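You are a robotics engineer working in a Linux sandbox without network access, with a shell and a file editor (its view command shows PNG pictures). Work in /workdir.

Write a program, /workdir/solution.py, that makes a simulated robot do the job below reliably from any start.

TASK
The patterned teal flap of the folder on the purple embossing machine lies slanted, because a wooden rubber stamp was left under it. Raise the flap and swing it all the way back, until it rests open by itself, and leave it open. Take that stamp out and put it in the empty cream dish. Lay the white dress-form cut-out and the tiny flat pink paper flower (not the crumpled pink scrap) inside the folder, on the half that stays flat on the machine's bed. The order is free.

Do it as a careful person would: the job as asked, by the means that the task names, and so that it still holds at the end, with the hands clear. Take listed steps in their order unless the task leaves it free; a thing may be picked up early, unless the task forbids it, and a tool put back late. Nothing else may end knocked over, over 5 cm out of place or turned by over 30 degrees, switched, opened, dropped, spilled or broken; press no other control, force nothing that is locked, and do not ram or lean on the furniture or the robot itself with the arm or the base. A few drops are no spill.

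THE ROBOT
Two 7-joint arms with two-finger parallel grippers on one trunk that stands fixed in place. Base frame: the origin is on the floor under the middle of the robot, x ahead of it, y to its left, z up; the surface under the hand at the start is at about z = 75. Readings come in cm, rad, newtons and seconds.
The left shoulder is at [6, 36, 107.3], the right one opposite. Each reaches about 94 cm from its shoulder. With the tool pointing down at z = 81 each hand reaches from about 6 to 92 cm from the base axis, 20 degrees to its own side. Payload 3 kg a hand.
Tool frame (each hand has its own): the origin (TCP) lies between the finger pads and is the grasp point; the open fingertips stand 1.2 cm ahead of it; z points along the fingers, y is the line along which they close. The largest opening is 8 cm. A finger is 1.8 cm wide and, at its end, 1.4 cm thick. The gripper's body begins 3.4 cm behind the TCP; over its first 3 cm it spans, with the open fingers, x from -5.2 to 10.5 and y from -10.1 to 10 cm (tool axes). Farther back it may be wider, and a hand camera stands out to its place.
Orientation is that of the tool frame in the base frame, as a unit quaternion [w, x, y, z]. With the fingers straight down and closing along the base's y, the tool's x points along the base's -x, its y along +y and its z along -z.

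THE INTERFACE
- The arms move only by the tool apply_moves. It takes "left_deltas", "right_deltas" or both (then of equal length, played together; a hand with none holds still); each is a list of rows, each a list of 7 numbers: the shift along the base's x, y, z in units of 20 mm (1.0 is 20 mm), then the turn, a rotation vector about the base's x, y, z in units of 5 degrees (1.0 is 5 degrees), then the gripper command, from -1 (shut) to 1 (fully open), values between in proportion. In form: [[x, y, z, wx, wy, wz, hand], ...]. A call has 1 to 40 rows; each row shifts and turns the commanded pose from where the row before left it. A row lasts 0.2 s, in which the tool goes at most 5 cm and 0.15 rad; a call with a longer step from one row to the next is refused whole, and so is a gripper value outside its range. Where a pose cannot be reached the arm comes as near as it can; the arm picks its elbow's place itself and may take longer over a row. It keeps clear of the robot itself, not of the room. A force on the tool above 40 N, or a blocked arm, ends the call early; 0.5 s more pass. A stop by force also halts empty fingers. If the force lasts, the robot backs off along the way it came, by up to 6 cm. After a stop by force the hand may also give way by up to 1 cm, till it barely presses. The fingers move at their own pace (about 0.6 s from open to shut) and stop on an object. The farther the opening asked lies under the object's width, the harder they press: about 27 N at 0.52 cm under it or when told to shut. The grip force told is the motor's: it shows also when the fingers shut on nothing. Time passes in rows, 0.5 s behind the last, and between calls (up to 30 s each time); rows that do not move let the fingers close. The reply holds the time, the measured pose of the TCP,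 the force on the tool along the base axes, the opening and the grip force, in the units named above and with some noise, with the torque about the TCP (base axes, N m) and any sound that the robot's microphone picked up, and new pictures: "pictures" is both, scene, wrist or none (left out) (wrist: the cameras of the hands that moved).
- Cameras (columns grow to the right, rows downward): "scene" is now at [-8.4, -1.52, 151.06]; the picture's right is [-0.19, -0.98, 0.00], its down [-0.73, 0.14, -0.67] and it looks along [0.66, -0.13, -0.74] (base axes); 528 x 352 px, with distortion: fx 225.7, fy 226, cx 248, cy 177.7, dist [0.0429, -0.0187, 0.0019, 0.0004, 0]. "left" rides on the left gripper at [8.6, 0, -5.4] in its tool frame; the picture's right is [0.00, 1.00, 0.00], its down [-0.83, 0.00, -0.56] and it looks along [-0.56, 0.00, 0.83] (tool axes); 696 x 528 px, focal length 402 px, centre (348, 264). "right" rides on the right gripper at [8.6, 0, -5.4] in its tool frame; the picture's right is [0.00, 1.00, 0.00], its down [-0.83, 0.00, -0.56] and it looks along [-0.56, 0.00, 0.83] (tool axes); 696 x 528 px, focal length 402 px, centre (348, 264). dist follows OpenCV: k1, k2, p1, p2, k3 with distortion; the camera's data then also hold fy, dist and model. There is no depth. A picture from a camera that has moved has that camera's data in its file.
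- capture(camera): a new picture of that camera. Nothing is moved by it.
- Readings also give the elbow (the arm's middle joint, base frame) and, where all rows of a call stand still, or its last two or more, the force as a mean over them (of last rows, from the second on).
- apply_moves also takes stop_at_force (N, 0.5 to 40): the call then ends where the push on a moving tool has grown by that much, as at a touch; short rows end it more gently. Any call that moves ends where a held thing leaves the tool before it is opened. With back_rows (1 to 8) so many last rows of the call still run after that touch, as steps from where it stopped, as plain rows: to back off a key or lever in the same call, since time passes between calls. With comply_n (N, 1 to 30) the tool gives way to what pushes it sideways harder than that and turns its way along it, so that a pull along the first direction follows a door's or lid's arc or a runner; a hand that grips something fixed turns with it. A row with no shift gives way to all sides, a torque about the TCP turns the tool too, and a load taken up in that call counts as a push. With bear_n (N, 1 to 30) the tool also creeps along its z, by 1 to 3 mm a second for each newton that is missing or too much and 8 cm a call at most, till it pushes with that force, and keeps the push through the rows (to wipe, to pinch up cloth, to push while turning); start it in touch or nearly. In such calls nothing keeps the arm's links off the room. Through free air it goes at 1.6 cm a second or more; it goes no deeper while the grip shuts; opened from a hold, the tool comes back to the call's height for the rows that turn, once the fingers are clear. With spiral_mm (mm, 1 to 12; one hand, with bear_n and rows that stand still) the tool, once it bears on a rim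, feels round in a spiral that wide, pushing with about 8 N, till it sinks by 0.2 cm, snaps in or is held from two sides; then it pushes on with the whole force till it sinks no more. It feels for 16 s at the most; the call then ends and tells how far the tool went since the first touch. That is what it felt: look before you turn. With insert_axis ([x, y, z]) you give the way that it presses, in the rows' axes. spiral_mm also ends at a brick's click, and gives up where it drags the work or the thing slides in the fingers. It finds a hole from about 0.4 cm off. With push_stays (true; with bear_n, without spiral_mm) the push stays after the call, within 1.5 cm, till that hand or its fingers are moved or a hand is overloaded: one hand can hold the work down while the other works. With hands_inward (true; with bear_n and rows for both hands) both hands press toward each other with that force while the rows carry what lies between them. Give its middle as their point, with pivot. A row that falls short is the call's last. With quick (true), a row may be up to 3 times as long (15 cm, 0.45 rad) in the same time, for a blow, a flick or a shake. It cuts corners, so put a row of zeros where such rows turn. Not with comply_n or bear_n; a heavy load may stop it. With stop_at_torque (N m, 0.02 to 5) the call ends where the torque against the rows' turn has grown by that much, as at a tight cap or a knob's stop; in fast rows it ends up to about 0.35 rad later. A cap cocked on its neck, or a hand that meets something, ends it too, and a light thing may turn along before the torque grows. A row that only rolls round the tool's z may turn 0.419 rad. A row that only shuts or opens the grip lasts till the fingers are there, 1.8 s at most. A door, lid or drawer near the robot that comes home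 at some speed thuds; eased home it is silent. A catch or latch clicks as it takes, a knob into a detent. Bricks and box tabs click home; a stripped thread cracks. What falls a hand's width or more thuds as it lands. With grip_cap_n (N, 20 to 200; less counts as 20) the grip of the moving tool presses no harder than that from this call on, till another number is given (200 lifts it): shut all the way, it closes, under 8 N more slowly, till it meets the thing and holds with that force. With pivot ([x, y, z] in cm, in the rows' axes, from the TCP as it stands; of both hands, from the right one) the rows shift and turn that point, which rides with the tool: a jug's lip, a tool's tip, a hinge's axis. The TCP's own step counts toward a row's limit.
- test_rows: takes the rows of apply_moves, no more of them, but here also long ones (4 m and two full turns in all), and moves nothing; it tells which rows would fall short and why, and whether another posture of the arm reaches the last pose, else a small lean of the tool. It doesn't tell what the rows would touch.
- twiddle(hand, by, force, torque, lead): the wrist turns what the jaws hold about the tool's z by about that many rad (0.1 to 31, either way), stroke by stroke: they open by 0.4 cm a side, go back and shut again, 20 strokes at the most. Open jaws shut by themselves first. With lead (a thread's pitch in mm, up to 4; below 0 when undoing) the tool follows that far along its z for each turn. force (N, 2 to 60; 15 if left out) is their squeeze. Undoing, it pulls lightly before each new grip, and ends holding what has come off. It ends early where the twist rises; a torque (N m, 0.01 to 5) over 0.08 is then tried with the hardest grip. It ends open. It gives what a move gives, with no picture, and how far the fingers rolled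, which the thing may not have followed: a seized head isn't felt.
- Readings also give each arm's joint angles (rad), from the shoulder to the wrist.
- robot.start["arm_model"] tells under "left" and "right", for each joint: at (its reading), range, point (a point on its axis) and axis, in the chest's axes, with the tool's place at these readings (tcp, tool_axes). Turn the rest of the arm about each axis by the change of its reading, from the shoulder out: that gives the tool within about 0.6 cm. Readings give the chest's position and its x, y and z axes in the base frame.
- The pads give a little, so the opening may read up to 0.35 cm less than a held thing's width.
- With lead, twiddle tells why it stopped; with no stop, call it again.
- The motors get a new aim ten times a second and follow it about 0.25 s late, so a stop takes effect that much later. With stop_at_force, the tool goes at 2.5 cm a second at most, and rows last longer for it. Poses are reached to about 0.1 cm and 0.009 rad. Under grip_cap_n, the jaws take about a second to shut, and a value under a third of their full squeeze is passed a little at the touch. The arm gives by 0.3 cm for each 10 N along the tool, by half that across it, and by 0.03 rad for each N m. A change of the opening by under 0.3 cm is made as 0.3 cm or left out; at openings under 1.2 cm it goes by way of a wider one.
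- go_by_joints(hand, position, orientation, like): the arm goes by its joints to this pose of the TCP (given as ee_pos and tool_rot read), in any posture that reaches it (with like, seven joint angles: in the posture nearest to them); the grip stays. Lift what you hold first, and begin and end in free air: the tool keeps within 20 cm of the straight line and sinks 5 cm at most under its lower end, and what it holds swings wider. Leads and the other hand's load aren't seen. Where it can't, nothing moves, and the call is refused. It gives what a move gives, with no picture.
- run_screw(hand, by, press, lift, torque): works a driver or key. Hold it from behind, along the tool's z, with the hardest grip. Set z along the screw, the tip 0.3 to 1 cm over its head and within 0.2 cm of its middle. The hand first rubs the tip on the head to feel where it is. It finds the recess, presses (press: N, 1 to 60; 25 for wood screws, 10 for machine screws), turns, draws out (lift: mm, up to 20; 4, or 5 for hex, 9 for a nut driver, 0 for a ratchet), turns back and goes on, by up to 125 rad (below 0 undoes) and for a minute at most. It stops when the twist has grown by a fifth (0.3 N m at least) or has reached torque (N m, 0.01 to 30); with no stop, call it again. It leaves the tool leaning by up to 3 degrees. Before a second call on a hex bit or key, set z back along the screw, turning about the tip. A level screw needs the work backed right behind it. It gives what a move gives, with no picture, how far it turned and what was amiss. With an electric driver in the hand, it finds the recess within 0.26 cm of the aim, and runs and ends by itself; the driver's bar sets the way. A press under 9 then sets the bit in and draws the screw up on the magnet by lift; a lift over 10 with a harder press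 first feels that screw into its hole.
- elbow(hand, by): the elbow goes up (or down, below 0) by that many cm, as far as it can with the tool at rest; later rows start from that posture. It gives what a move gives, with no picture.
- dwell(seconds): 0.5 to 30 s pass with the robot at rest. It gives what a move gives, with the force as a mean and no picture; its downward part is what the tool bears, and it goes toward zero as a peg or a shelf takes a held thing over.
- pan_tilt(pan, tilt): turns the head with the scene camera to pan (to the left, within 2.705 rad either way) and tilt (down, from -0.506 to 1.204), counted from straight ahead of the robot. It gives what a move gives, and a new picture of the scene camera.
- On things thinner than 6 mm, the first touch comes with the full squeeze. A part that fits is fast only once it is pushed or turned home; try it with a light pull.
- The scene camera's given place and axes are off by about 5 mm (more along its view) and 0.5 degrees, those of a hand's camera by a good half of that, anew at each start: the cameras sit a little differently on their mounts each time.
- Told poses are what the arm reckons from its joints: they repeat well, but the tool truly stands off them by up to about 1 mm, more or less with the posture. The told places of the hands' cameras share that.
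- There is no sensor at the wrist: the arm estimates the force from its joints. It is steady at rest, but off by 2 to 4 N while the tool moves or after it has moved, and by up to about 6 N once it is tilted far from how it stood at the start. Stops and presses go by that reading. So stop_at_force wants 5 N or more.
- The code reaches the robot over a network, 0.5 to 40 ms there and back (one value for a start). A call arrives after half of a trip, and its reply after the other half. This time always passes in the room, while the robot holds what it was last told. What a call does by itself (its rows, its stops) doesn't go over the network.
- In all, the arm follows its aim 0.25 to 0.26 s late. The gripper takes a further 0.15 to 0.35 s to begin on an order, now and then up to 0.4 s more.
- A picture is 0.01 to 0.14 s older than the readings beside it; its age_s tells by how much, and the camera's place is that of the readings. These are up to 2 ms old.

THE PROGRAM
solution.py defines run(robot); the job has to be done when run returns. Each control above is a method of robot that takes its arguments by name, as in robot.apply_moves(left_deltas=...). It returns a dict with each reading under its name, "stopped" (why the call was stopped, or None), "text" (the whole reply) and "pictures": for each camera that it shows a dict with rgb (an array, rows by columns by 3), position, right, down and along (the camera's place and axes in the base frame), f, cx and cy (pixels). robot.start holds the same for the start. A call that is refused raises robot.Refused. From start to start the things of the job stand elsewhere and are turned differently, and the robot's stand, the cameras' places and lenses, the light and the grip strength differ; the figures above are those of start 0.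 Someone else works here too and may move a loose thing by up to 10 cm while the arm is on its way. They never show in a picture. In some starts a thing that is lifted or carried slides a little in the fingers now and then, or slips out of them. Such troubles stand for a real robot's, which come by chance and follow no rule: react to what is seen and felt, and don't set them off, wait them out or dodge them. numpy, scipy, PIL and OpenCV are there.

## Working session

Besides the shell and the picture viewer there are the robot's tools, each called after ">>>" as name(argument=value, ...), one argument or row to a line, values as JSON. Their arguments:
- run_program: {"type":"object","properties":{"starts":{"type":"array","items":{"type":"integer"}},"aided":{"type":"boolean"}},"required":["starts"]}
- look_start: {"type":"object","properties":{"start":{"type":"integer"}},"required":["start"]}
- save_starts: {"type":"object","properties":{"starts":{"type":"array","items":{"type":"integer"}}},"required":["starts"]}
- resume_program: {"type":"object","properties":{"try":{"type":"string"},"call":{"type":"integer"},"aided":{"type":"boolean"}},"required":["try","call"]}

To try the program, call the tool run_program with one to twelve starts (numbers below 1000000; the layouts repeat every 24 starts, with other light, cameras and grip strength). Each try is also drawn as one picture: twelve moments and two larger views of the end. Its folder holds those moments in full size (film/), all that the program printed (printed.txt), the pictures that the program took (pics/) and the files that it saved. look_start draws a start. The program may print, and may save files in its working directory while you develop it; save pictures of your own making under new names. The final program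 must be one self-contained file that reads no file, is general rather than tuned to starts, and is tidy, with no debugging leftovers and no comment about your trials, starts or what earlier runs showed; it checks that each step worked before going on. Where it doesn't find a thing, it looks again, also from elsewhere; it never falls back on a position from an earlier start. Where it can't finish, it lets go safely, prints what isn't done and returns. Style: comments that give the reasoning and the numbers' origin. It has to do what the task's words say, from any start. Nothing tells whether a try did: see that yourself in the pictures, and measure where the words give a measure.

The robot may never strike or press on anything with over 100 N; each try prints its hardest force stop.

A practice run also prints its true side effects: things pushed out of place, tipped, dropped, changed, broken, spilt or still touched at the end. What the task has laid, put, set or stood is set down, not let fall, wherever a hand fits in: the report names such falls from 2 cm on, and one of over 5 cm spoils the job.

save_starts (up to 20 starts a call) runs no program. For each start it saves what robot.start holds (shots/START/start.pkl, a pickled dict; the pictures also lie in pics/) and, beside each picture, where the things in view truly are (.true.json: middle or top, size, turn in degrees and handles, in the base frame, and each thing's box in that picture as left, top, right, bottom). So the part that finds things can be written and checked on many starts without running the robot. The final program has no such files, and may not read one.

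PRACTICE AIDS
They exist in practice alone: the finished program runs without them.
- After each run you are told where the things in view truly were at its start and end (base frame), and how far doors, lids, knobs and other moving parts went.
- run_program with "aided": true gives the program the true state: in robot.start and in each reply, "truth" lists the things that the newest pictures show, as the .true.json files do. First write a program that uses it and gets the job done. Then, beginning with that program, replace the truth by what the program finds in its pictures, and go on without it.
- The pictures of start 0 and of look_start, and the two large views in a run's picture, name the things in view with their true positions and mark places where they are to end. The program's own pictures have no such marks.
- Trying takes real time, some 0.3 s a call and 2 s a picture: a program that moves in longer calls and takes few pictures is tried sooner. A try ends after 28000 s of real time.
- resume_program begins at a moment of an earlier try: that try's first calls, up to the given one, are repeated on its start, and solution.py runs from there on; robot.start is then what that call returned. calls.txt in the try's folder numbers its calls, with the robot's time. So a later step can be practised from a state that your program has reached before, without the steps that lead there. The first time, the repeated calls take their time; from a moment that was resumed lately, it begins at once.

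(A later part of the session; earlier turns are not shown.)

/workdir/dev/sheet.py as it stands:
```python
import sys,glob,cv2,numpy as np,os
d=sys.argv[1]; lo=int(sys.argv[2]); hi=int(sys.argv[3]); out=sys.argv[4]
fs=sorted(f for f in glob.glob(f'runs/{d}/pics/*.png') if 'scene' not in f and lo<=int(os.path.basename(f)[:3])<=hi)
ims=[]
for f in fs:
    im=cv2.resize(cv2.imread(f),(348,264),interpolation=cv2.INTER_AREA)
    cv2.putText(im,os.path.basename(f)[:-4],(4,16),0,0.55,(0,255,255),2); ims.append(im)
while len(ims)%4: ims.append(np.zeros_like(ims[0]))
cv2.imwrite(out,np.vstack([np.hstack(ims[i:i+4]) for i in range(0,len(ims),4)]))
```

>>> run_program(
  starts=[183,184,185,186,187,188,189,190,191,192,193,194],
)

```text
start 183: the program ran to its end; ended at 380 s after 140 calls; force stops 0; side effects: none; picture: runs/080_start183/film.png
truly, at the start (base frame, cm): embossing folder lid middle [76.1, -2.2, 81.4], turned to 20.5 degrees (shut 0.0, open 150.0); rubber stamp middle [75.9, -5.5, 80.2], turned -90.0 degrees; dish top [66.5, 15.8, 75.7], turned 176.0 degrees; chipboard dress form middle [51.8, -5.0, 75.2], turned -90.0 degrees; embossing folder top [75.9, -2.5, 78.9], turned -90.0 degrees; paper flower middle [51.0, 3.0, 75.3], turned -90.0 degrees; bead tub middle [53.0, 14.0, 77.8], turned -90.0 degrees; punch lever middle [61.8, -22.5, 80.6], turned to -0.0 degrees (shut 0.0, open 20.0); bead dish middle [66.5, 15.8, 76.6], turned 176.0 degrees; circle punch middle [58.5, -24.5, 77.5], turned -90.0 degrees; card kit pack middle [61.2, -37.9, 75.6], turned -109.0 degrees; cream rosette middle [68.6, -37.7, 76.7]; blush rosette middle [72.2, -41.0, 78.6]; paper pad middle [56.4, -40.4, 75.2], turned -109.0 degrees; pearl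 paint cap middle [78.2, -45.8, 83.2], turned 10.0 degrees; pearl paint cap middle [76.3, -47.8, 83.2], turned -30.0 degrees
truly, at the end (base frame, cm): embossing folder lid middle [76.1, 9.9, 82.4], turned to 150.0 degrees (shut 0.0, open 150.0); rubber stamp middle [66.6, 15.7, 77.4], turned 150.0 degrees; dish top [66.5, 15.8, 75.7], turned 176.0 degrees; chipboard dress form middle [73.9, -5.5, 79.0], turned -90.0 degrees; embossing folder top [75.9, -2.5, 78.9], turned -90.0 degrees; paper flower middle [71.9, -0.3, 79.1], turned -77.0 degrees; punch lever middle [61.8, -22.5, 80.6], turned to -0.0 degrees (shut 0.0, open 20.0); punch ram middle [61.5, -22.5, 78.6], slid to -0.0 (shut 0.0, open 1.6); bead tub middle [53.0, 14.0, 77.8], turned -90.0 degrees; circle punch middle [58.5, -24.5, 77.5], turned -90.0 degrees; paper pad middle [56.4, -40.4, 75.2], turned -109.0 degrees; card kit pack middle [61.2, -37.9, 75.6], turned -109.0 degrees; card blank middle [35.0, -45.0, 75.0], turned -90.0 degrees; card strip middle [55.5, -13.5, 75.0], turned -86.0 degrees; cream rosette middle [68.6, -37.7, 76.7]; bead dish middle [66.5, 15.8, 76.6], turned 176.0 degrees
truly, parts that move: embossing folder lid turns from 0 (shut) to 150 (open) degrees: 20.5 at the start, 20.5 to 150 on the way, 150 at the end; punch lever turns from 0 (shut) to 20 (open) degrees: -0 at the start, -0 to -0 on the way, -0 at the end; embosser bed slides from 0 (shut) to 228 (open) mm: -0 at the start, -0 to 0.1 on the way, 0.1 at the end; embosser crank turns from 0 (shut) to 360 (open) degrees: -0 at the start, -0 to 0.8 on the way, 0.6 at the end; embosser roller turns from 0 (shut) to 360 (open) degrees: -0 at the start, -0 to 0.4 on the way, 0.3 at the end; punch ram slides from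 0 (shut) to 16 (open) mm: -0 at the start, -0 to -0 on the way, -0 at the end
Done: the flap lies open, the stamp is in the dish, the form and the flower are in the folder.

start 184: the program ran to its end; ended at 403 s after 146 calls; force stops 0; side effects: none; picture: runs/080_start184/film.png
truly, at the start (base frame, cm): embossing folder lid middle [86.1, -7.2, 81.4], turned to 20.5 degrees (shut 0.0, open 150.0); rubber stamp middle [85.9, -10.5, 80.2], turned -90.0 degrees; dish top [73.3, 9.7, 75.7], turned 179.0 degrees; chipboard dress form middle [61.8, -10.0, 75.2], turned -90.0 degrees; embossing folder top [85.9, -7.5, 78.9], turned -90.0 degrees; paper flower middle [61.0, -2.0, 75.3], turned -90.0 degrees; bead tub middle [63.0, 9.0, 77.8], turned -90.0 degrees; punch lever middle [71.8, -27.5, 80.6], turned to -0.0 degrees (shut 0.0, open 20.0); bead dish middle [73.3, 9.7, 76.6], turned 179.0 degrees; circle punch middle [68.5, -29.5, 77.5], turned -90.0 degrees; card strip middle [65.5, -18.5, 75.0], turned -86.0 degrees; paper pad middle [66.4, -45.4, 75.2], turned -110.0 degrees; card kit pack middle [71.2, -42.9, 75.6], turned -110.0 degrees
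truly, at the end (base frame, cm): embossing folder lid middle [86.1, 4.9, 82.4], turned to 150.0 degrees (shut 0.0, open 150.0); rubber stamp middle [73.4, 9.7, 77.4], turned 178.0 degrees; dish top [73.3, 9.7, 75.7], turned 179.0 degrees; chipboard dress form middle [83.9, -10.3, 79.0], turned -90.0 degrees; embossing folder top [85.9, -7.5, 78.9], turned -90.0 degrees; paper flower middle [81.8, -5.3, 79.1], turned -59.0 degrees; punch lever middle [71.8, -27.5, 80.6], turned to -0.0 degrees (shut 0.0, open 20.0); card blank middle [45.0, -50.0, 75.0], turned -90.0 degrees; punch ram middle [71.5, -27.5, 78.6], slid to -0.0 (shut 0.0, open 1.6); card strip middle [65.5, -18.5, 75.0], turned -86.0 degrees; circle punch middle [68.5, -29.5, 77.5], turned -90.0 degrees; bead tub middle [63.0, 9.0, 77.8], turned -90.0 degrees; paper pad middle [66.4, -45.4, 75.2], turned -110.0 degrees; card kit pack middle [71.2, -42.9, 75.6], turned -110.0 degrees; bead dish middle [73.3, 9.7, 76.6], turned 179.0 degrees; cream rosette middle [78.6, -42.7, 76.7]
truly, parts that move: embossing folder lid turns from 0 (shut) to 150 (open) degrees: 20.5 at the start, 20.5 to 150 on the way, 150 at the end; punch lever turns from 0 (shut) to 20 (open) degrees: -0 at the start, -0 to -0 on the way, -0 at the end; embosser bed slides from 0 (shut) to 228 (open) mm: -0 at the start, -0 to -0 on the way, -0 at the end; embosser crank turns from 0 (shut) to 360 (open) degrees: -0 at the start, -0 to -0 on the way, -0 at the end; embosser roller turns from 0 (shut) to 360 (open) degrees: -0 at the start, -0 to -0 on the way, -0 at the end; punch ram slides from 0 (shut) to 16 (open) mm: -0 at the start, -0 to -0 on the way, -0 at the end
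Done: the flap lies open, the stamp is in the dish, the form and the flower are in the folder.

start 185: the program ran to its end; ended at 290 s after 108 calls; force stops 0; side effects: none; picture: runs/080_start185/film.png
truly, at the start (base frame, cm): embossing folder lid middle [81.1, -2.2, 81.4], turned to 20.5 degrees (shut 0.0, open 150.0); rubber stamp middle [80.9, -5.5, 80.2], turned -90.0 degrees; dish top [73.8, 14.5, 75.7], turned -164.0 degrees; chipboard dress form middle [56.8, -5.0, 75.2], turned -90.0 degrees; embossing folder top [80.9, -2.5, 78.9], turned -90.0 degrees; paper flower middle [56.0, 3.0, 75.3], turned -90.0 degrees; punch lever middle [66.8, -22.5, 80.6], turned to -0.0 degrees (shut 0.0, open 20.0); bead tub middle [58.0, 14.0, 77.8], turned -90.0 degrees; circle punch middle [63.5, -24.5, 77.5], turned -90.0 degrees; bead dish middle [73.8, 14.5, 76.6], turned -164.0 degrees; card kit pack middle [66.2, -37.9, 75.6], turned -110.0 degrees; card strip middle [60.5, -13.5, 75.0], turned -86.0 degrees; paper pad middle [61.4, -40.4, 75.2], turned -110.0 degrees; cream rosette middle [73.6, -37.7, 76.7]; blush rosette middle [77.2, -41.0, 78.6]; crumpled paper scrap middle [80.4, -18.8, 76.0]
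truly, at the end (base frame, cm): embossing folder lid middle [81.1, 9.9, 82.4], turned to 150.0 degrees (shut 0.0, open 150.0); rubber stamp middle [73.8, 14.3, 77.4], turned -121.0 degrees; dish top [73.8, 14.5, 75.7], turned -164.0 degrees; chipboard dress form middle [79.1, -5.4, 79.0], turned -90.0 degrees; embossing folder top [80.9, -2.5, 78.9], turned -90.0 degrees; paper flower middle [77.0, -0.3, 79.1], turned -59.0 degrees; punch lever middle [66.8, -22.5, 80.6], turned to -0.0 degrees (shut 0.0, open 20.0); card blank middle [40.0, -45.0, 75.0], turned -90.0 degrees; bead tub middle [58.0, 14.0, 77.8], turned -90.0 degrees; punch ram middle [66.5, -22.5, 78.6], slid to -0.0 (shut 0.0, open 1.6); paper pad middle [61.4, -40.4, 75.2], turned -110.0 degrees; circle punch middle [63.5, -24.5, 77.5], turned -90.0 degrees; card kit pack middle [66.2, -37.9, 75.6], turned -110.0 degrees; card strip middle [60.5, -13.5, 75.0], turned -86.0 degrees; cream rosette middle [73.6, -37.7, 76.7]; blush rosette middle [77.2, -41.0, 78.6]
truly, parts that move: embossing folder lid turns from 0 (shut) to 150 (open) degrees: 20.5 at the start, 20.5 to 150 on the way, 150 at the end; punch lever turns from 0 (shut) to 20 (open) degrees: -0 at the start, -0 to -0 on the way, -0 at the end; embosser bed slides from 0 (shut) to 228 (open) mm: -0 at the start, -0 to -0 on the way, 0 at the end; embosser crank turns from 0 (shut) to 360 (open) degrees: -0 at the start, -0 to -0 on the way, 0 at the end; punch ram slides from 0 (shut) to 16 (open) mm: -0 at the start, -0 to -0 on the way, -0 at the end; embosser roller turns from 0 (shut) to 360 (open) degrees: -0 at the start, -0 to -0 on the way, 0 at the end
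Done: the flap lies open, the stamp is in the dish, the form and the flower are in the folder.

start 186: the program ran to its end; ended at 284 s after 110 calls; force stops 0; side effects: none; picture: runs/080_start186/film.png
truly, at the start (base frame, cm): embossing folder lid middle [86.1, -7.2, 81.4], turned to 20.5 degrees (shut 0.0, open 150.0); rubber stamp middle [85.9, -10.5, 80.2], turned -90.0 degrees; dish top [73.5, 8.9, 75.7], turned -88.0 degrees; chipboard dress form middle [61.8, -10.0, 75.2], turned -90.0 degrees; embossing folder top [85.9, -7.5, 78.9], turned -90.0 degrees; paper flower middle [61.0, -2.0, 75.3], turned -90.0 degrees; punch lever middle [71.8, -27.5, 80.6], turned to -0.0 degrees (shut 0.0, open 20.0); bead tub middle [63.0, 9.0, 77.8], turned -90.0 degrees; circle punch middle [68.5, -29.5, 77.5], turned -90.0 degrees; bead dish middle [73.5, 8.9, 76.6], turned -88.0 degrees; card strip middle [65.5, -18.5, 75.0], turned -86.0 degrees; card kit pack middle [71.2, -42.9, 75.6], turned -110.0 degrees; paper pad middle [66.4, -45.4, 75.2], turned -110.0 degrees; cream rosette middle [78.6, -42.7, 76.7]; blush rosette middle [82.2, -46.0, 78.6]; powder jar lid middle [82.8, -47.0, 77.6], turned -90.0 degrees
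truly, at the end (base frame, cm): embossing folder lid middle [86.1, 4.9, 82.4], turned to 150.0 degrees (shut 0.0, open 150.0); rubber stamp middle [73.4, 8.8, 77.4], turned -137.0 degrees; dish top [73.5, 8.9, 75.7], turned -88.0 degrees; chipboard dress form middle [84.0, -10.3, 79.0], turned -90.0 degrees; embossing folder top [85.9, -7.5, 78.9], turned -90.0 degrees; paper flower middle [81.9, -5.4, 79.1], turned -76.0 degrees; punch lever middle [71.8, -27.5, 80.6], turned to -0.0 degrees (shut 0.0, open 20.0); card blank middle [45.0, -50.0, 75.0], turned -90.0 degrees; punch ram middle [71.5, -27.5, 78.6], slid to -0.0 (shut 0.0, open 1.6); card strip middle [65.5, -18.5, 75.0], turned -86.0 degrees; circle punch middle [68.5, -29.5, 77.5], turned -90.0 degrees; bead tub middle [63.0, 9.0, 77.8], turned -90.0 degrees; paper pad middle [66.4, -45.4, 75.2], turned -110.0 degrees; card kit pack middle [71.2, -42.9, 75.6], turned -110.0 degrees; bead dish middle [73.5, 8.9, 76.6], turned -88.0 degrees; cream rosette middle [78.6, -42.7, 76.7]
truly, parts that move: embossing folder lid turns from 0 (shut) to 150 (open) degrees: 20.5 at the start, 20.5 to 150 on the way, 150 at the end; punch lever turns from 0 (shut) to 20 (open) degrees: -0 at the start, -0 to -0 on the way, -0 at the end; embosser bed slides from 0 (shut) to 228 (open) mm: -0 at the start, -0 to -0 on the way, 0 at the end; embosser crank turns from 0 (shut) to 360 (open) degrees: -0 at the start, -0 to -0 on the way, 0 at the end; embosser roller turns from 0 (shut) to 360 (open) degrees: -0 at the start, -0 to -0 on the way, 0 at the end; punch ram slides from 0 (shut) to 16 (open) mm: -0 at the start, -0 to -0 on the way, -0 at the end
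Done: the flap lies open, the stamp is in the dish, the form and the flower are in the folder.

start 187: the program ran to its end; ended at 262 s after 106 calls; force stops 0; side effects: none; picture: runs/080_start187/film.png
truly, at the start (base frame, cm): embossing folder lid middle [81.1, -7.2, 81.4], turned to 20.5 degrees (shut 0.0, open 150.0); rubber stamp middle [80.9, -10.5, 80.2], turned -90.0 degrees; dish top [64.4, -2.0, 75.7], turned -20.0 degrees; chipboard dress form middle [56.8, -10.0, 75.2], turned -90.0 degrees; embossing folder top [80.9, -7.5, 78.9], turned -90.0 degrees; paper flower middle [56.0, -2.0, 75.3], turned -90.0 degrees; punch lever middle [66.8, -27.5, 80.6], turned to -0.0 degrees (shut 0.0, open 20.0); bead tub middle [58.0, 9.0, 77.8], turned -90.0 degrees; circle punch middle [63.5, -29.5, 77.5], turned -90.0 degrees; card strip middle [60.5, -18.5, 75.0], turned -86.0 degrees; bead dish middle [64.4, -2.0, 76.6], turned -20.0 degrees; card kit pack middle [66.2, -42.9, 75.6], turned -110.0 degrees; crumpled paper scrap middle [80.4, -23.8, 76.0]; embosser crank middle [93.5, -20.2, 87.7], turned to -0.0 degrees (shut 0.0, open 360.0); paper pad middle [61.4, -45.4, 75.2], turned -110.0 degrees; cream rosette middle [73.6, -42.7, 76.7]
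truly, at the end (base frame, cm): embossing folder lid middle [81.1, 4.9, 82.4], turned to 150.0 degrees (shut 0.0, open 150.0); rubber stamp middle [64.5, -2.2, 77.4], turned -90.0 degrees; dish top [64.4, -2.0, 75.7], turned -20.0 degrees; chipboard dress form middle [78.9, -10.3, 79.0], turned -89.0 degrees; embossing folder top [80.9, -7.5, 78.9], turned -90.0 degrees; paper flower middle [76.8, -5.2, 79.1], turned -59.0 degrees; punch lever middle [66.8, -27.5, 80.6], turned to -0.0 degrees (shut 0.0, open 20.0); circle punch middle [63.5, -29.5, 77.5], turned -90.0 degrees; card strip middle [60.5, -18.5, 75.0], turned -86.0 degrees; card blank middle [40.0, -50.0, 75.0], turned -90.0 degrees; bead tub middle [58.0, 9.0, 77.8], turned -90.0 degrees; paper pad middle [61.4, -45.4, 75.2], turned -110.0 degrees; card kit pack middle [66.2, -42.9, 75.6], turned -110.0 degrees; cream rosette middle [73.6, -42.7, 76.7]; blush rosette middle [77.2, -46.0, 78.6]; bead dish middle [64.4, -2.0, 76.6], turned -20.0 degrees
truly, parts that move: embossing folder lid turns from 0 (shut) to 150 (open) degrees: 20.5 at the start, 20.5 to 150 on the way, 150 at the end; punch lever turns from 0 (shut) to 20 (open) degrees: -0 at the start, -0 to -0 on the way, -0 at the end; embosser crank turns from 0 (shut) to 360 (open) degrees: -0 at the start, -0 to -0 on the way, 0 at the end; embosser bed slides from 0 (shut) to 228 (open) mm: -0 at the start, -0 to -0 on the way, 0 at the end; embosser roller turns from 0 (shut) to 360 (open) degrees: -0 at the start, -0 to -0 on the way, 0 at the end; punch ram slides from 0 (shut) to 16 (open) mm: -0 at the start, -0 to -0 on the way, -0 at the end
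Done: the flap lies open, the stamp is in the dish, the form and the flower are in the folder.

start 188: the program ran to its end; ended at 289 s after 108 calls; force stops 0; side effects: none; picture: runs/080_start188/film.png
truly, at the start (base frame, cm): embossing folder lid middle [76.1, 2.8, 81.4], turned to 20.5 degrees (shut 0.0, open 150.0); rubber stamp middle [75.9, -0.5, 80.2], turned -90.0 degrees; dish top [66.8, 19.9, 75.7], turned -88.0 degrees; chipboard dress form middle [51.8, 0.0, 75.2], turned -90.0 degrees; embossing folder top [75.9, 2.5, 78.9], turned -90.0 degrees; paper flower middle [51.0, 8.0, 75.3], turned -90.0 degrees; punch lever middle [61.8, -17.5, 80.6], turned to -0.0 degrees (shut 0.0, open 20.0); circle punch middle [58.5, -19.5, 77.5], turned -90.0 degrees; card kit pack middle [61.2, -32.9, 75.6], turned -110.0 degrees; cream rosette middle [68.6, -32.7, 76.7]; blush rosette middle [72.2, -36.0, 78.6]; paper pad middle [56.4, -35.4, 75.2], turned -110.0 degrees; powder jar lid middle [72.8, -37.0, 77.6], turned -90.0 degrees; pearl paint cap middle [78.2, -40.8, 83.2], turned 10.0 degrees; pearl paint cap middle [76.3, -42.8, 83.2], turned -30.0 degrees; embossing powder jar middle [72.8, -37.0, 76.6], turned -90.0 degrees
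truly, at the end (base frame, cm): embossing folder lid middle [76.1, 14.9, 82.4], turned to 150.0 degrees (shut 0.0, open 150.0); rubber stamp middle [66.8, 19.7, 77.4], turned -118.0 degrees; dish top [66.8, 19.9, 75.7], turned -88.0 degrees; chipboard dress form middle [73.9, -0.4, 79.0], turned -90.0 degrees; embossing folder top [75.9, 2.5, 78.9], turned -90.0 degrees; paper flower middle [71.9, 4.6, 79.1], turned -76.0 degrees; bead tub middle [53.0, 19.0, 77.8], turned -90.0 degrees; punch lever middle [61.8, -17.5, 80.6], turned to -0.0 degrees (shut 0.0, open 20.0); paper pad middle [56.4, -35.4, 75.2], turned -110.0 degrees; punch ram middle [61.5, -17.5, 78.6], slid to -0.0 (shut 0.0, open 1.6); card kit pack middle [61.2, -32.9, 75.6], turned -110.0 degrees; card blank middle [35.0, -40.0, 75.0], turned -90.0 degrees; circle punch middle [58.5, -19.5, 77.5], turned -90.0 degrees; cream rosette middle [68.6, -32.7, 76.7]; bead dish middle [66.8, 19.9, 76.6], turned -88.0 degrees; blush rosette middle [72.2, -36.0, 78.6]
truly, parts that move: embossing folder lid turns from 0 (shut) to 150 (open) degrees: 20.5 at the start, 20.5 to 150 on the way, 150 at the end; punch lever turns from 0 (shut) to 20 (open) degrees: -0 at the start, -0 to -0 on the way, -0 at the end; embosser bed slides from 0 (shut) to 228 (open) mm: -0 at the start, -0 to -0 on the way, 0 at the end; punch ram slides from 0 (shut) to 16 (open) mm: -0 at the start, -0 to -0 on the way, -0 at the end; embosser crank turns from 0 (shut) to 360 (open) degrees: -0 at the start, -0 to -0 on the way, 0 at the end; embosser roller turns from 0 (shut) to 360 (open) degrees: -0 at the start, -0 to -0 on the way, 0 at the end
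Done: the flap lies open, the stamp is in the dish, the form and the flower are in the folder.

start 189: the program ran to its end; ended at 274 s after 106 calls; force stops 0; side effects: none; picture: runs/080_start189/film.png
truly, at the start (base frame, cm): embossing folder lid middle [76.1, -2.2, 81.4], turned to 20.5 degrees (shut 0.0, open 150.0); rubber stamp middle [75.9, -5.5, 80.2], turned -90.0 degrees; dish top [62.6, 15.8, 75.7], turned 168.0 degrees; chipboard dress form middle [51.8, -5.0, 75.2], turned -90.0 degrees; embossing folder top [75.9, -2.5, 78.9], turned -90.0 degrees; paper flower middle [51.0, 3.0, 75.3], turned -90.0 degrees; punch lever middle [61.8, -22.5, 80.6], turned to -0.0 degrees (shut 0.0, open 20.0); bead tub middle [53.0, 14.0, 77.8], turned -90.0 degrees; circle punch middle [58.5, -24.5, 77.5], turned -90.0 degrees; bead dish middle [62.6, 15.8, 76.6], turned 168.0 degrees; card kit pack middle [61.2, -37.9, 75.6], turned -110.0 degrees; cream rosette middle [68.6, -37.7, 76.7]; card strip middle [55.5, -13.5, 75.0], turned -86.0 degrees; blush rosette middle [72.2, -41.0, 78.6]; embosser crank middle [88.5, -15.2, 87.7], turned to -0.0 degrees (shut 0.0, open 360.0); paper pad middle [56.4, -40.4, 75.2], turned -110.0 degrees
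truly, at the end (base frame, cm): embossing folder lid middle [76.1, 9.9, 82.4], turned to 150.0 degrees (shut 0.0, open 150.0); rubber stamp middle [62.7, 15.6, 77.4], turned -91.0 degrees; dish top [62.6, 15.8, 75.7], turned 168.0 degrees; chipboard dress form middle [74.1, -5.4, 79.0], turned -89.0 degrees; embossing folder top [75.9, -2.5, 78.9], turned -90.0 degrees; paper flower middle [72.0, -0.3, 79.1], turned -60.0 degrees; punch lever middle [61.8, -22.5, 80.6], turned to -0.0 degrees (shut 0.0, open 20.0); punch ram middle [61.5, -22.5, 78.6], slid to -0.0 (shut 0.0, open 1.6); bead tub middle [53.0, 14.0, 77.8], turned -90.0 degrees; paper pad middle [56.4, -40.4, 75.2], turned -110.0 degrees; circle punch middle [58.5, -24.5, 77.5], turned -90.0 degrees; card kit pack middle [61.2, -37.9, 75.6], turned -110.0 degrees; card blank middle [35.0, -45.0, 75.0], turned -90.0 degrees; card strip middle [55.5, -13.5, 75.0], turned -86.0 degrees; bead dish middle [62.6, 15.8, 76.6], turned 168.0 degrees; cream rosette middle [68.6, -37.7, 76.7]
truly, parts that move: embossing folder lid turns from 0 (shut) to 150 (open) degrees: 20.5 at the start, 20.5 to 150 on the way, 150 at the end; punch lever turns from 0 (shut) to 20 (open) degrees: -0 at the start, -0 to -0 on the way, -0 at the end; embosser crank turns from 0 (shut) to 360 (open) degrees: -0 at the start, -0 to -0 on the way, 0 at the end; embosser bed slides from 0 (shut) to 228 (open) mm: -0 at the start, -0 to -0 on the way, 0 at the end; embosser roller turns from 0 (shut) to 360 (open) degrees: -0 at the start, -0 to -0 on the way, 0 at the end; punch ram slides from 0 (shut) to 16 (open) mm: -0 at the start, -0 to -0 on the way, -0 at the end
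Done: the flap lies open, the stamp is in the dish, the form and the flower are in the folder.

start 190: the program ran to its end; ended at 268 s after 106 calls; force stops 0; side effects: none; picture: runs/080_start190/film.png
truly, at the start (base frame, cm): embossing folder lid middle [76.1, -7.2, 81.4], turned to 20.5 degrees (shut 0.0, open 150.0); rubber stamp middle [75.9, -10.5, 80.2], turned -90.0 degrees; dish top [59.8, -1.9, 75.7], turned -9.0 degrees; chipboard dress form middle [51.8, -10.0, 75.2], turned -90.0 degrees; embossing folder top [75.9, -7.5, 78.9], turned -90.0 degrees; paper flower middle [51.0, -2.0, 75.3], turned -90.0 degrees; bead tub middle [53.0, 9.0, 77.8], turned -90.0 degrees; punch lever middle [61.8, -27.5, 80.6], turned to -0.0 degrees (shut 0.0, open 20.0); bead dish middle [59.8, -1.9, 76.6], turned -9.0 degrees; circle punch middle [58.5, -29.5, 77.5], turned -90.0 degrees; card kit pack middle [61.2, -42.9, 75.6], turned -109.0 degrees; cream rosette middle [68.6, -42.7, 76.7]; blush rosette middle [72.2, -46.0, 78.6]; pearl paint cap middle [78.2, -50.8, 83.2], turned 10.0 degrees; pearl paint cap middle [76.3, -52.8, 83.2], turned -30.0 degrees; paper pad middle [56.4, -45.4, 75.2], turned -109.0 degrees
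truly, at the end (base frame, cm): embossing folder lid middle [76.1, 4.9, 82.4], turned to 150.0 degrees (shut 0.0, open 150.0); rubber stamp middle [59.8, -2.0, 77.4], turned -89.0 degrees; dish top [59.8, -1.9, 75.7], turned -9.0 degrees; chipboard dress form middle [74.0, -10.3, 79.0], turned -90.0 degrees; embossing folder top [75.9, -7.5, 78.9], turned -90.0 degrees; paper flower middle [71.9, -5.3, 79.1], turned -59.0 degrees; punch lever middle [61.8, -27.5, 80.6], turned to -0.0 degrees (shut 0.0, open 20.0); circle punch middle [58.5, -29.5, 77.5], turned -90.0 degrees; card strip middle [55.5, -18.5, 75.0], turned -86.0 degrees; paper pad middle [56.4, -45.4, 75.2], turned -109.0 degrees; bead tub middle [53.0, 9.0, 77.8], turned -90.0 degrees; card kit pack middle [61.2, -42.9, 75.6], turned -109.0 degrees; card blank middle [35.0, -50.0, 75.0], turned -90.0 degrees; cream rosette middle [68.6, -42.7, 76.7]; blush rosette middle [72.2, -46.0, 78.6]; crumpled paper scrap middle [75.4, -23.8, 76.0]
truly, parts that move: embossing folder lid turns from 0 (shut) to 150 (open) degrees: 20.5 at the start, 20.5 to 150 on the way, 150 at the end; punch lever turns from 0 (shut) to 20 (open) degrees: -0 at the start, -0 to -0 on the way, -0 at the end; embosser bed slides from 0 (shut) to 228 (open) mm: -0 at the start, -0 to -0 on the way, 0 at the end; embosser crank turns from 0 (shut) to 360 (open) degrees: -0 at the start, -0 to -0 on the way, 0 at the end; embosser roller turns from 0 (shut) to 360 (open) degrees: -0 at the start, -0 to -0 on the way, 0 at the end; punch ram slides from 0 (shut) to 16 (open) mm: -0 at the start, -0 to -0 on the way, -0 at the end
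Done: the flap lies open, the stamp is in the dish, the form and the flower are in the folder.

start 191: the program ran to its end; ended at 279 s after 109 calls; force stops 0; side effects: none; picture: runs/080_start191/film.png
truly, at the start (base frame, cm): embossing folder lid middle [76.1, -2.2, 81.4], turned to 20.5 degrees (shut 0.0, open 150.0); rubber stamp middle [75.9, -5.5, 80.2], turned -90.0 degrees; dish top [60.3, 4.1, 75.7], turned 90.0 degrees; chipboard dress form middle [51.8, -5.0, 75.2], turned -90.0 degrees; embossing folder top [75.9, -2.5, 78.9], turned -90.0 degrees; punch lever middle [61.8, -22.5, 80.6], turned to -0.0 degrees (shut 0.0, open 20.0); circle punch middle [58.5, -24.5, 77.5], turned -90.0 degrees; bead tub middle [53.0, 14.0, 77.8], turned -90.0 degrees; embosser crank middle [88.5, -15.2, 87.7], turned to -0.0 degrees (shut 0.0, open 360.0); card strip middle [55.5, -13.5, 75.0], turned -86.0 degrees; crumpled paper scrap middle [75.4, -18.8, 76.0]; bead dish middle [60.3, 4.1, 76.6], turned 90.0 degrees; cream rosette middle [68.6, -37.7, 76.7]; card kit pack middle [61.2, -37.9, 75.6], turned -110.0 degrees; blush rosette middle [72.2, -41.0, 78.6]; paper pad middle [56.4, -40.4, 75.2], turned -110.0 degrees
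truly, at the end (base frame, cm): embossing folder lid middle [76.1, 9.9, 82.4], turned to 150.0 degrees (shut 0.0, open 150.0); rubber stamp middle [60.3, 4.0, 77.4], turned -89.0 degrees; dish top [60.3, 4.1, 75.7], turned 91.0 degrees; chipboard dress form middle [74.0, -5.4, 79.0], turned -91.0 degrees; embossing folder top [75.9, -2.5, 78.9], turned -90.0 degrees; paper flower middle [72.1, -0.2, 79.1], turned -60.0 degrees; punch lever middle [61.8, -22.5, 80.6], turned to -0.0 degrees (shut 0.0, open 20.0); punch ram middle [61.5, -22.5, 78.6], slid to -0.0 (shut 0.0, open 1.6); bead tub middle [53.0, 14.0, 77.8], turned -90.0 degrees; circle punch middle [58.5, -24.5, 77.5], turned -90.0 degrees; paper pad middle [56.4, -40.4, 75.2], turned -110.0 degrees; card kit pack middle [61.2, -37.9, 75.6], turned -110.0 degrees; card blank middle [35.0, -45.0, 75.0], turned -90.0 degrees; card strip middle [55.5, -13.5, 75.0], turned -86.0 degrees; cream rosette middle [68.6, -37.7, 76.7]; blush rosette middle [72.2, -41.0, 78.6]
truly, parts that move: embossing folder lid turns from 0 (shut) to 150 (open) degrees: 20.5 at the start, 20.5 to 150 on the way, 150 at the end; punch lever turns from 0 (shut) to 20 (open) degrees: -0 at the start, -0 to -0 on the way, -0 at the end; embosser crank turns from 0 (shut) to 360 (open) degrees: -0 at the start, -0 to -0 on the way, 0 at the end; embosser bed slides from 0 (shut) to 228 (open) mm: -0 at the start, -0 to -0 on the way, 0 at the end; embosser roller turns from 0 (shut) to 360 (open) degrees: -0 at the start, -0 to -0 on the way, 0 at the end; punch ram slides from 0 (shut) to 16 (open) mm: -0 at the start, -0 to -0 on the way, -0 at the end
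Done: the flap lies open, the stamp is in the dish, the form and the flower are in the folder.

start 192: the program ran to its end; ended at 267 s after 106 calls; force stops 0; side effects: none; picture: runs/080_start192/film.png
truly, at the start (base frame, cm): embossing folder lid middle [81.1, -7.2, 81.4], turned to 20.5 degrees (shut 0.0, open 150.0); rubber stamp middle [80.9, -10.5, 80.2], turned -90.0 degrees; dish top [71.0, 9.7, 75.7], turned -19.0 degrees; chipboard dress form middle [56.8, -10.0, 75.2], turned -90.0 degrees; embossing folder top [80.9, -7.5, 78.9], turned -90.0 degrees; paper flower middle [56.0, -2.0, 75.3], turned -90.0 degrees; punch lever middle [66.8, -27.5, 80.6], turned to -0.0 degrees (shut 0.0, open 20.0); bead tub middle [58.0, 9.0, 77.8], turned -90.0 degrees; card strip middle [60.5, -18.5, 75.0], turned -86.0 degrees; circle punch middle [63.5, -29.5, 77.5], turned -90.0 degrees; bead dish middle [71.0, 9.7, 76.6], turned -19.0 degrees; card kit pack middle [66.2, -42.9, 75.6], turned -110.0 degrees; paper pad middle [61.4, -45.4, 75.2], turned -110.0 degrees; crumpled paper scrap middle [80.4, -23.8, 76.0]; cream rosette middle [73.6, -42.7, 76.7]; embosser bed middle [81.1, -7.5, 78.5], slid to -0.0 (shut 0.0, open 22.8)
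truly, at the end (base frame, cm): embossing folder lid middle [81.1, 4.9, 82.4], turned to 150.0 degrees (shut 0.0, open 150.0); rubber stamp middle [70.8, 9.4, 77.4], turned -121.0 degrees; dish top [71.0, 9.7, 75.7], turned -19.0 degrees; chipboard dress form middle [79.2, -10.3, 79.0], turned -91.0 degrees; embossing folder top [80.9, -7.5, 78.9], turned -90.0 degrees; paper flower middle [77.1, -5.3, 79.1], turned -59.0 degrees; punch lever middle [66.8, -27.5, 80.6], turned to -0.0 degrees (shut 0.0, open 20.0); circle punch middle [63.5, -29.5, 77.5], turned -90.0 degrees; card strip middle [60.5, -18.5, 75.0], turned -86.0 degrees; card blank middle [40.0, -50.0, 75.0], turned -90.0 degrees; bead tub middle [58.0, 9.0, 77.8], turned -90.0 degrees; paper pad middle [61.4, -45.4, 75.2], turned -110.0 degrees; card kit pack middle [66.2, -42.9, 75.6], turned -110.0 degrees; cream rosette middle [73.6, -42.7, 76.7]; bead dish middle [71.0, 9.7, 76.6], turned -19.0 degrees; powder jar lid middle [77.8, -47.0, 77.6], turned -90.0 degrees
truly, parts that move: embossing folder lid turns from 0 (shut) to 150 (open) degrees: 20.5 at the start, 19.2 to 150 on the way, 150 at the end; punch lever turns from 0 (shut) to 20 (open) degrees: -0 at the start, -0 to -0 on the way, -0 at the end; embosser bed slides from 0 (shut) to 228 (open) mm: -0 at the start, -0 to -0 on the way, 0 at the end; embosser crank turns from 0 (shut) to 360 (open) degrees: -0 at the start, -0 to 0.1 on the way, 0.1 at the end; embosser roller turns from 0 (shut) to 360 (open) degrees: -0 at the start, -0 to 0.1 on the way, 0 at the end; punch ram slides from 0 (shut) to 16 (open) mm: -0 at the start, -0 to -0 on the way, -0 at the end
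Done: the flap lies open, the stamp is in the dish, the form and the flower are in the folder.

start 193: the program ran to its end; ended at 277 s after 106 calls; force stops 0; side effects: none; picture: runs/080_start193/film.png
truly, at the start (base frame, cm): embossing folder lid middle [76.1, -2.2, 81.4], turned to 20.5 degrees (shut 0.0, open 150.0); rubber stamp middle [75.9, -5.5, 80.2], turned -90.0 degrees; dish top [62.8, 16.0, 75.7], turned -83.0 degrees; chipboard dress form middle [51.8, -5.0, 75.2], turned -90.0 degrees; embossing folder top [75.9, -2.5, 78.9], turned -90.0 degrees; paper flower middle [51.0, 3.0, 75.3], turned -90.0 degrees; punch lever middle [61.8, -22.5, 80.6], turned to -0.0 degrees (shut 0.0, open 20.0); bead tub middle [53.0, 14.0, 77.8], turned -90.0 degrees; circle punch middle [58.5, -24.5, 77.5], turned -90.0 degrees; bead dish middle [62.8, 16.0, 76.6], turned -83.0 degrees; card strip middle [55.5, -13.5, 75.0], turned -86.0 degrees; crumpled paper scrap middle [75.4, -18.8, 76.0]; embosser crank middle [88.5, -15.2, 87.7], turned to -0.0 degrees (shut 0.0, open 360.0); embosser bed middle [76.1, -2.5, 78.5], slid to -0.0 (shut 0.0, open 22.8); card kit pack middle [61.2, -37.9, 75.6], turned -110.0 degrees; cream rosette middle [68.6, -37.7, 76.7]
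truly, at the end (base frame, cm): embossing folder lid middle [76.1, 9.9, 82.4], turned to 150.0 degrees (shut 0.0, open 150.0); rubber stamp middle [62.9, 15.8, 77.4], turned -89.0 degrees; dish top [62.8, 16.0, 75.7], turned -83.0 degrees; chipboard dress form middle [73.9, -5.5, 79.0], turned -90.0 degrees; embossing folder top [75.9, -2.5, 78.9], turned -90.0 degrees; paper flower middle [71.9, -0.5, 79.1], turned -77.0 degrees; punch lever middle [61.8, -22.5, 80.6], turned to -0.0 degrees (shut 0.0, open 20.0); punch ram middle [61.5, -22.5, 78.6], slid to -0.0 (shut 0.0, open 1.6); bead tub middle [53.0, 14.0, 77.8], turned -90.0 degrees; circle punch middle [58.5, -24.5, 77.5], turned -90.0 degrees; paper pad middle [56.4, -40.4, 75.2], turned -110.0 degrees; card kit pack middle [61.2, -37.9, 75.6], turned -110.0 degrees; card blank middle [35.0, -45.0, 75.0], turned -90.0 degrees; card strip middle [55.5, -13.5, 75.0], turned -86.0 degrees; bead dish middle [62.8, 16.0, 76.6], turned -83.0 degrees; cream rosette middle [68.6, -37.7, 76.7]
truly, parts that move: embossing folder lid turns from 0 (shut) to 150 (open) degrees: 20.5 at the start, 20.5 to 150 on the way, 150 at the end; punch lever turns from 0 (shut) to 20 (open) degrees: -0 at the start, -0 to -0 on the way, -0 at the end; embosser crank turns from 0 (shut) to 360 (open) degrees: -0 at the start, -0 to -0 on the way, 0 at the end; embosser bed slides from 0 (shut) to 228 (open) mm: -0 at the start, -0 to -0 on the way, 0 at the end; punch ram slides from 0 (shut) to 16 (open) mm: -0 at the start, -0 to -0 on the way, -0 at the end; embosser roller turns from 0 (shut) to 360 (open) degrees: -0 at the start, -0 to -0 on the way, 0 at the end
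Done: the flap lies open, the stamp is in the dish, the form and the flower are in the folder.

start 194: the program ran to its end; ended at 283 s after 106 calls; force stops 0; side effects: none; picture: runs/080_start194/film.png
truly, at the start (base frame, cm): embossing folder lid middle [76.1, -2.2, 81.4], turned to 20.5 degrees (shut 0.0, open 150.0); rubber stamp middle [75.9, -5.5, 80.2], turned -90.0 degrees; dish top [63.4, 14.8, 75.7], turned -167.0 degrees; chipboard dress form middle [51.8, -5.0, 75.2], turned -90.0 degrees; embossing folder top [75.9, -2.5, 78.9], turned -90.0 degrees; paper flower middle [51.0, 3.0, 75.3], turned -90.0 degrees; punch lever middle [61.8, -22.5, 80.6], turned to -0.0 degrees (shut 0.0, open 20.0); bead tub middle [53.0, 14.0, 77.8], turned -90.0 degrees; bead dish middle [63.4, 14.8, 76.6], turned -167.0 degrees; circle punch middle [58.5, -24.5, 77.5], turned -90.0 degrees; card kit pack middle [61.2, -37.9, 75.6], turned -109.0 degrees; cream rosette middle [68.6, -37.7, 76.7]; blush rosette middle [72.2, -41.0, 78.6]; paper pad middle [56.4, -40.4, 75.2], turned -109.0 degrees; card strip middle [55.5, -13.5, 75.0], turned -86.0 degrees; pearl paint cap middle [78.2, -45.8, 83.2], turned 10.0 degrees
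truly, at the end (base frame, cm): embossing folder lid middle [76.1, 9.9, 82.4], turned to 150.0 degrees (shut 0.0, open 150.0); rubber stamp middle [63.3, 14.7, 77.4], turned -104.0 degrees; dish top [63.4, 14.8, 75.7], turned -167.0 degrees; chipboard dress form middle [74.2, -5.2, 79.0], turned -90.0 degrees; embossing folder top [75.9, -2.5, 78.9], turned -90.0 degrees; paper flower middle [72.3, -0.2, 79.1], turned -76.0 degrees; punch lever middle [61.8, -22.5, 80.6], turned to -0.0 degrees (shut 0.0, open 20.0); punch ram middle [61.5, -22.5, 78.6], slid to -0.0 (shut 0.0, open 1.6); bead tub middle [53.0, 14.0, 77.8], turned -90.0 degrees; paper pad middle [56.4, -40.4, 75.2], turned -109.0 degrees; circle punch middle [58.5, -24.5, 77.5], turned -90.0 degrees; card kit pack middle [61.2, -37.9, 75.6], turned -109.0 degrees; card blank middle [35.0, -45.0, 75.0], turned -90.0 degrees; card strip middle [55.5, -13.5, 75.0], turned -86.0 degrees; bead dish middle [63.4, 14.8, 76.6], turned -167.0 degrees; cream rosette middle [68.6, -37.7, 76.7]
truly, parts that move: embossing folder lid turns from 0 (shut) to 150 (open) degrees: 20.5 at the start, 20.5 to 150 on the way, 150 at the end; punch lever turns from 0 (shut) to 20 (open) degrees: -0 at the start, -0 to -0 on the way, -0 at the end; embosser bed slides from 0 (shut) to 228 (open) mm: -0 at the start, -0 to -0 on the way, 0 at the end; embosser crank turns from 0 (shut) to 360 (open) degrees: -0 at the start, -0 to -0 on the way, 0 at the end; punch ram slides from 0 (shut) to 16 (open) mm: -0 at the start, -0 to -0 on the way, -0 at the end; embosser roller turns from 0 (shut) to 360 (open) degrees: -0 at the start, -0 to -0 on the way, 0 at the end
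Done: the flap lies open, the stamp is in the dish, the form and the flower are in the folder.
```

```bash
cd /workdir; for s in 183 184 191; do awk '{printf "%s", ($4=="capture")?"C":"."}' runs/080_start$s/calls.txt; echo " $s"; done; python3 dev/sheet.py 080_start183 20 95 dev/a.png; python3 dev/sheet.py 080_start184 20 110 dev/b.png
```

```text
..C.C.C.............C.C.C.C..........C.C.C.C........C......C.C.C............C.C.C.C..........C.C.C.C..............C.C.C.C.............C.C.C. 183
..C.C.C.............C.C.C.C..........C.C.C.C.C..............C.C.C.C........C......C.C.C............C.C.C.C..............C.C.C.C.............C.C.C. 184
..C.C.C.............C.C.C.C........C......C.C.C............C.C.C.C..............C.C.C...C.............C..C.C. 191
```

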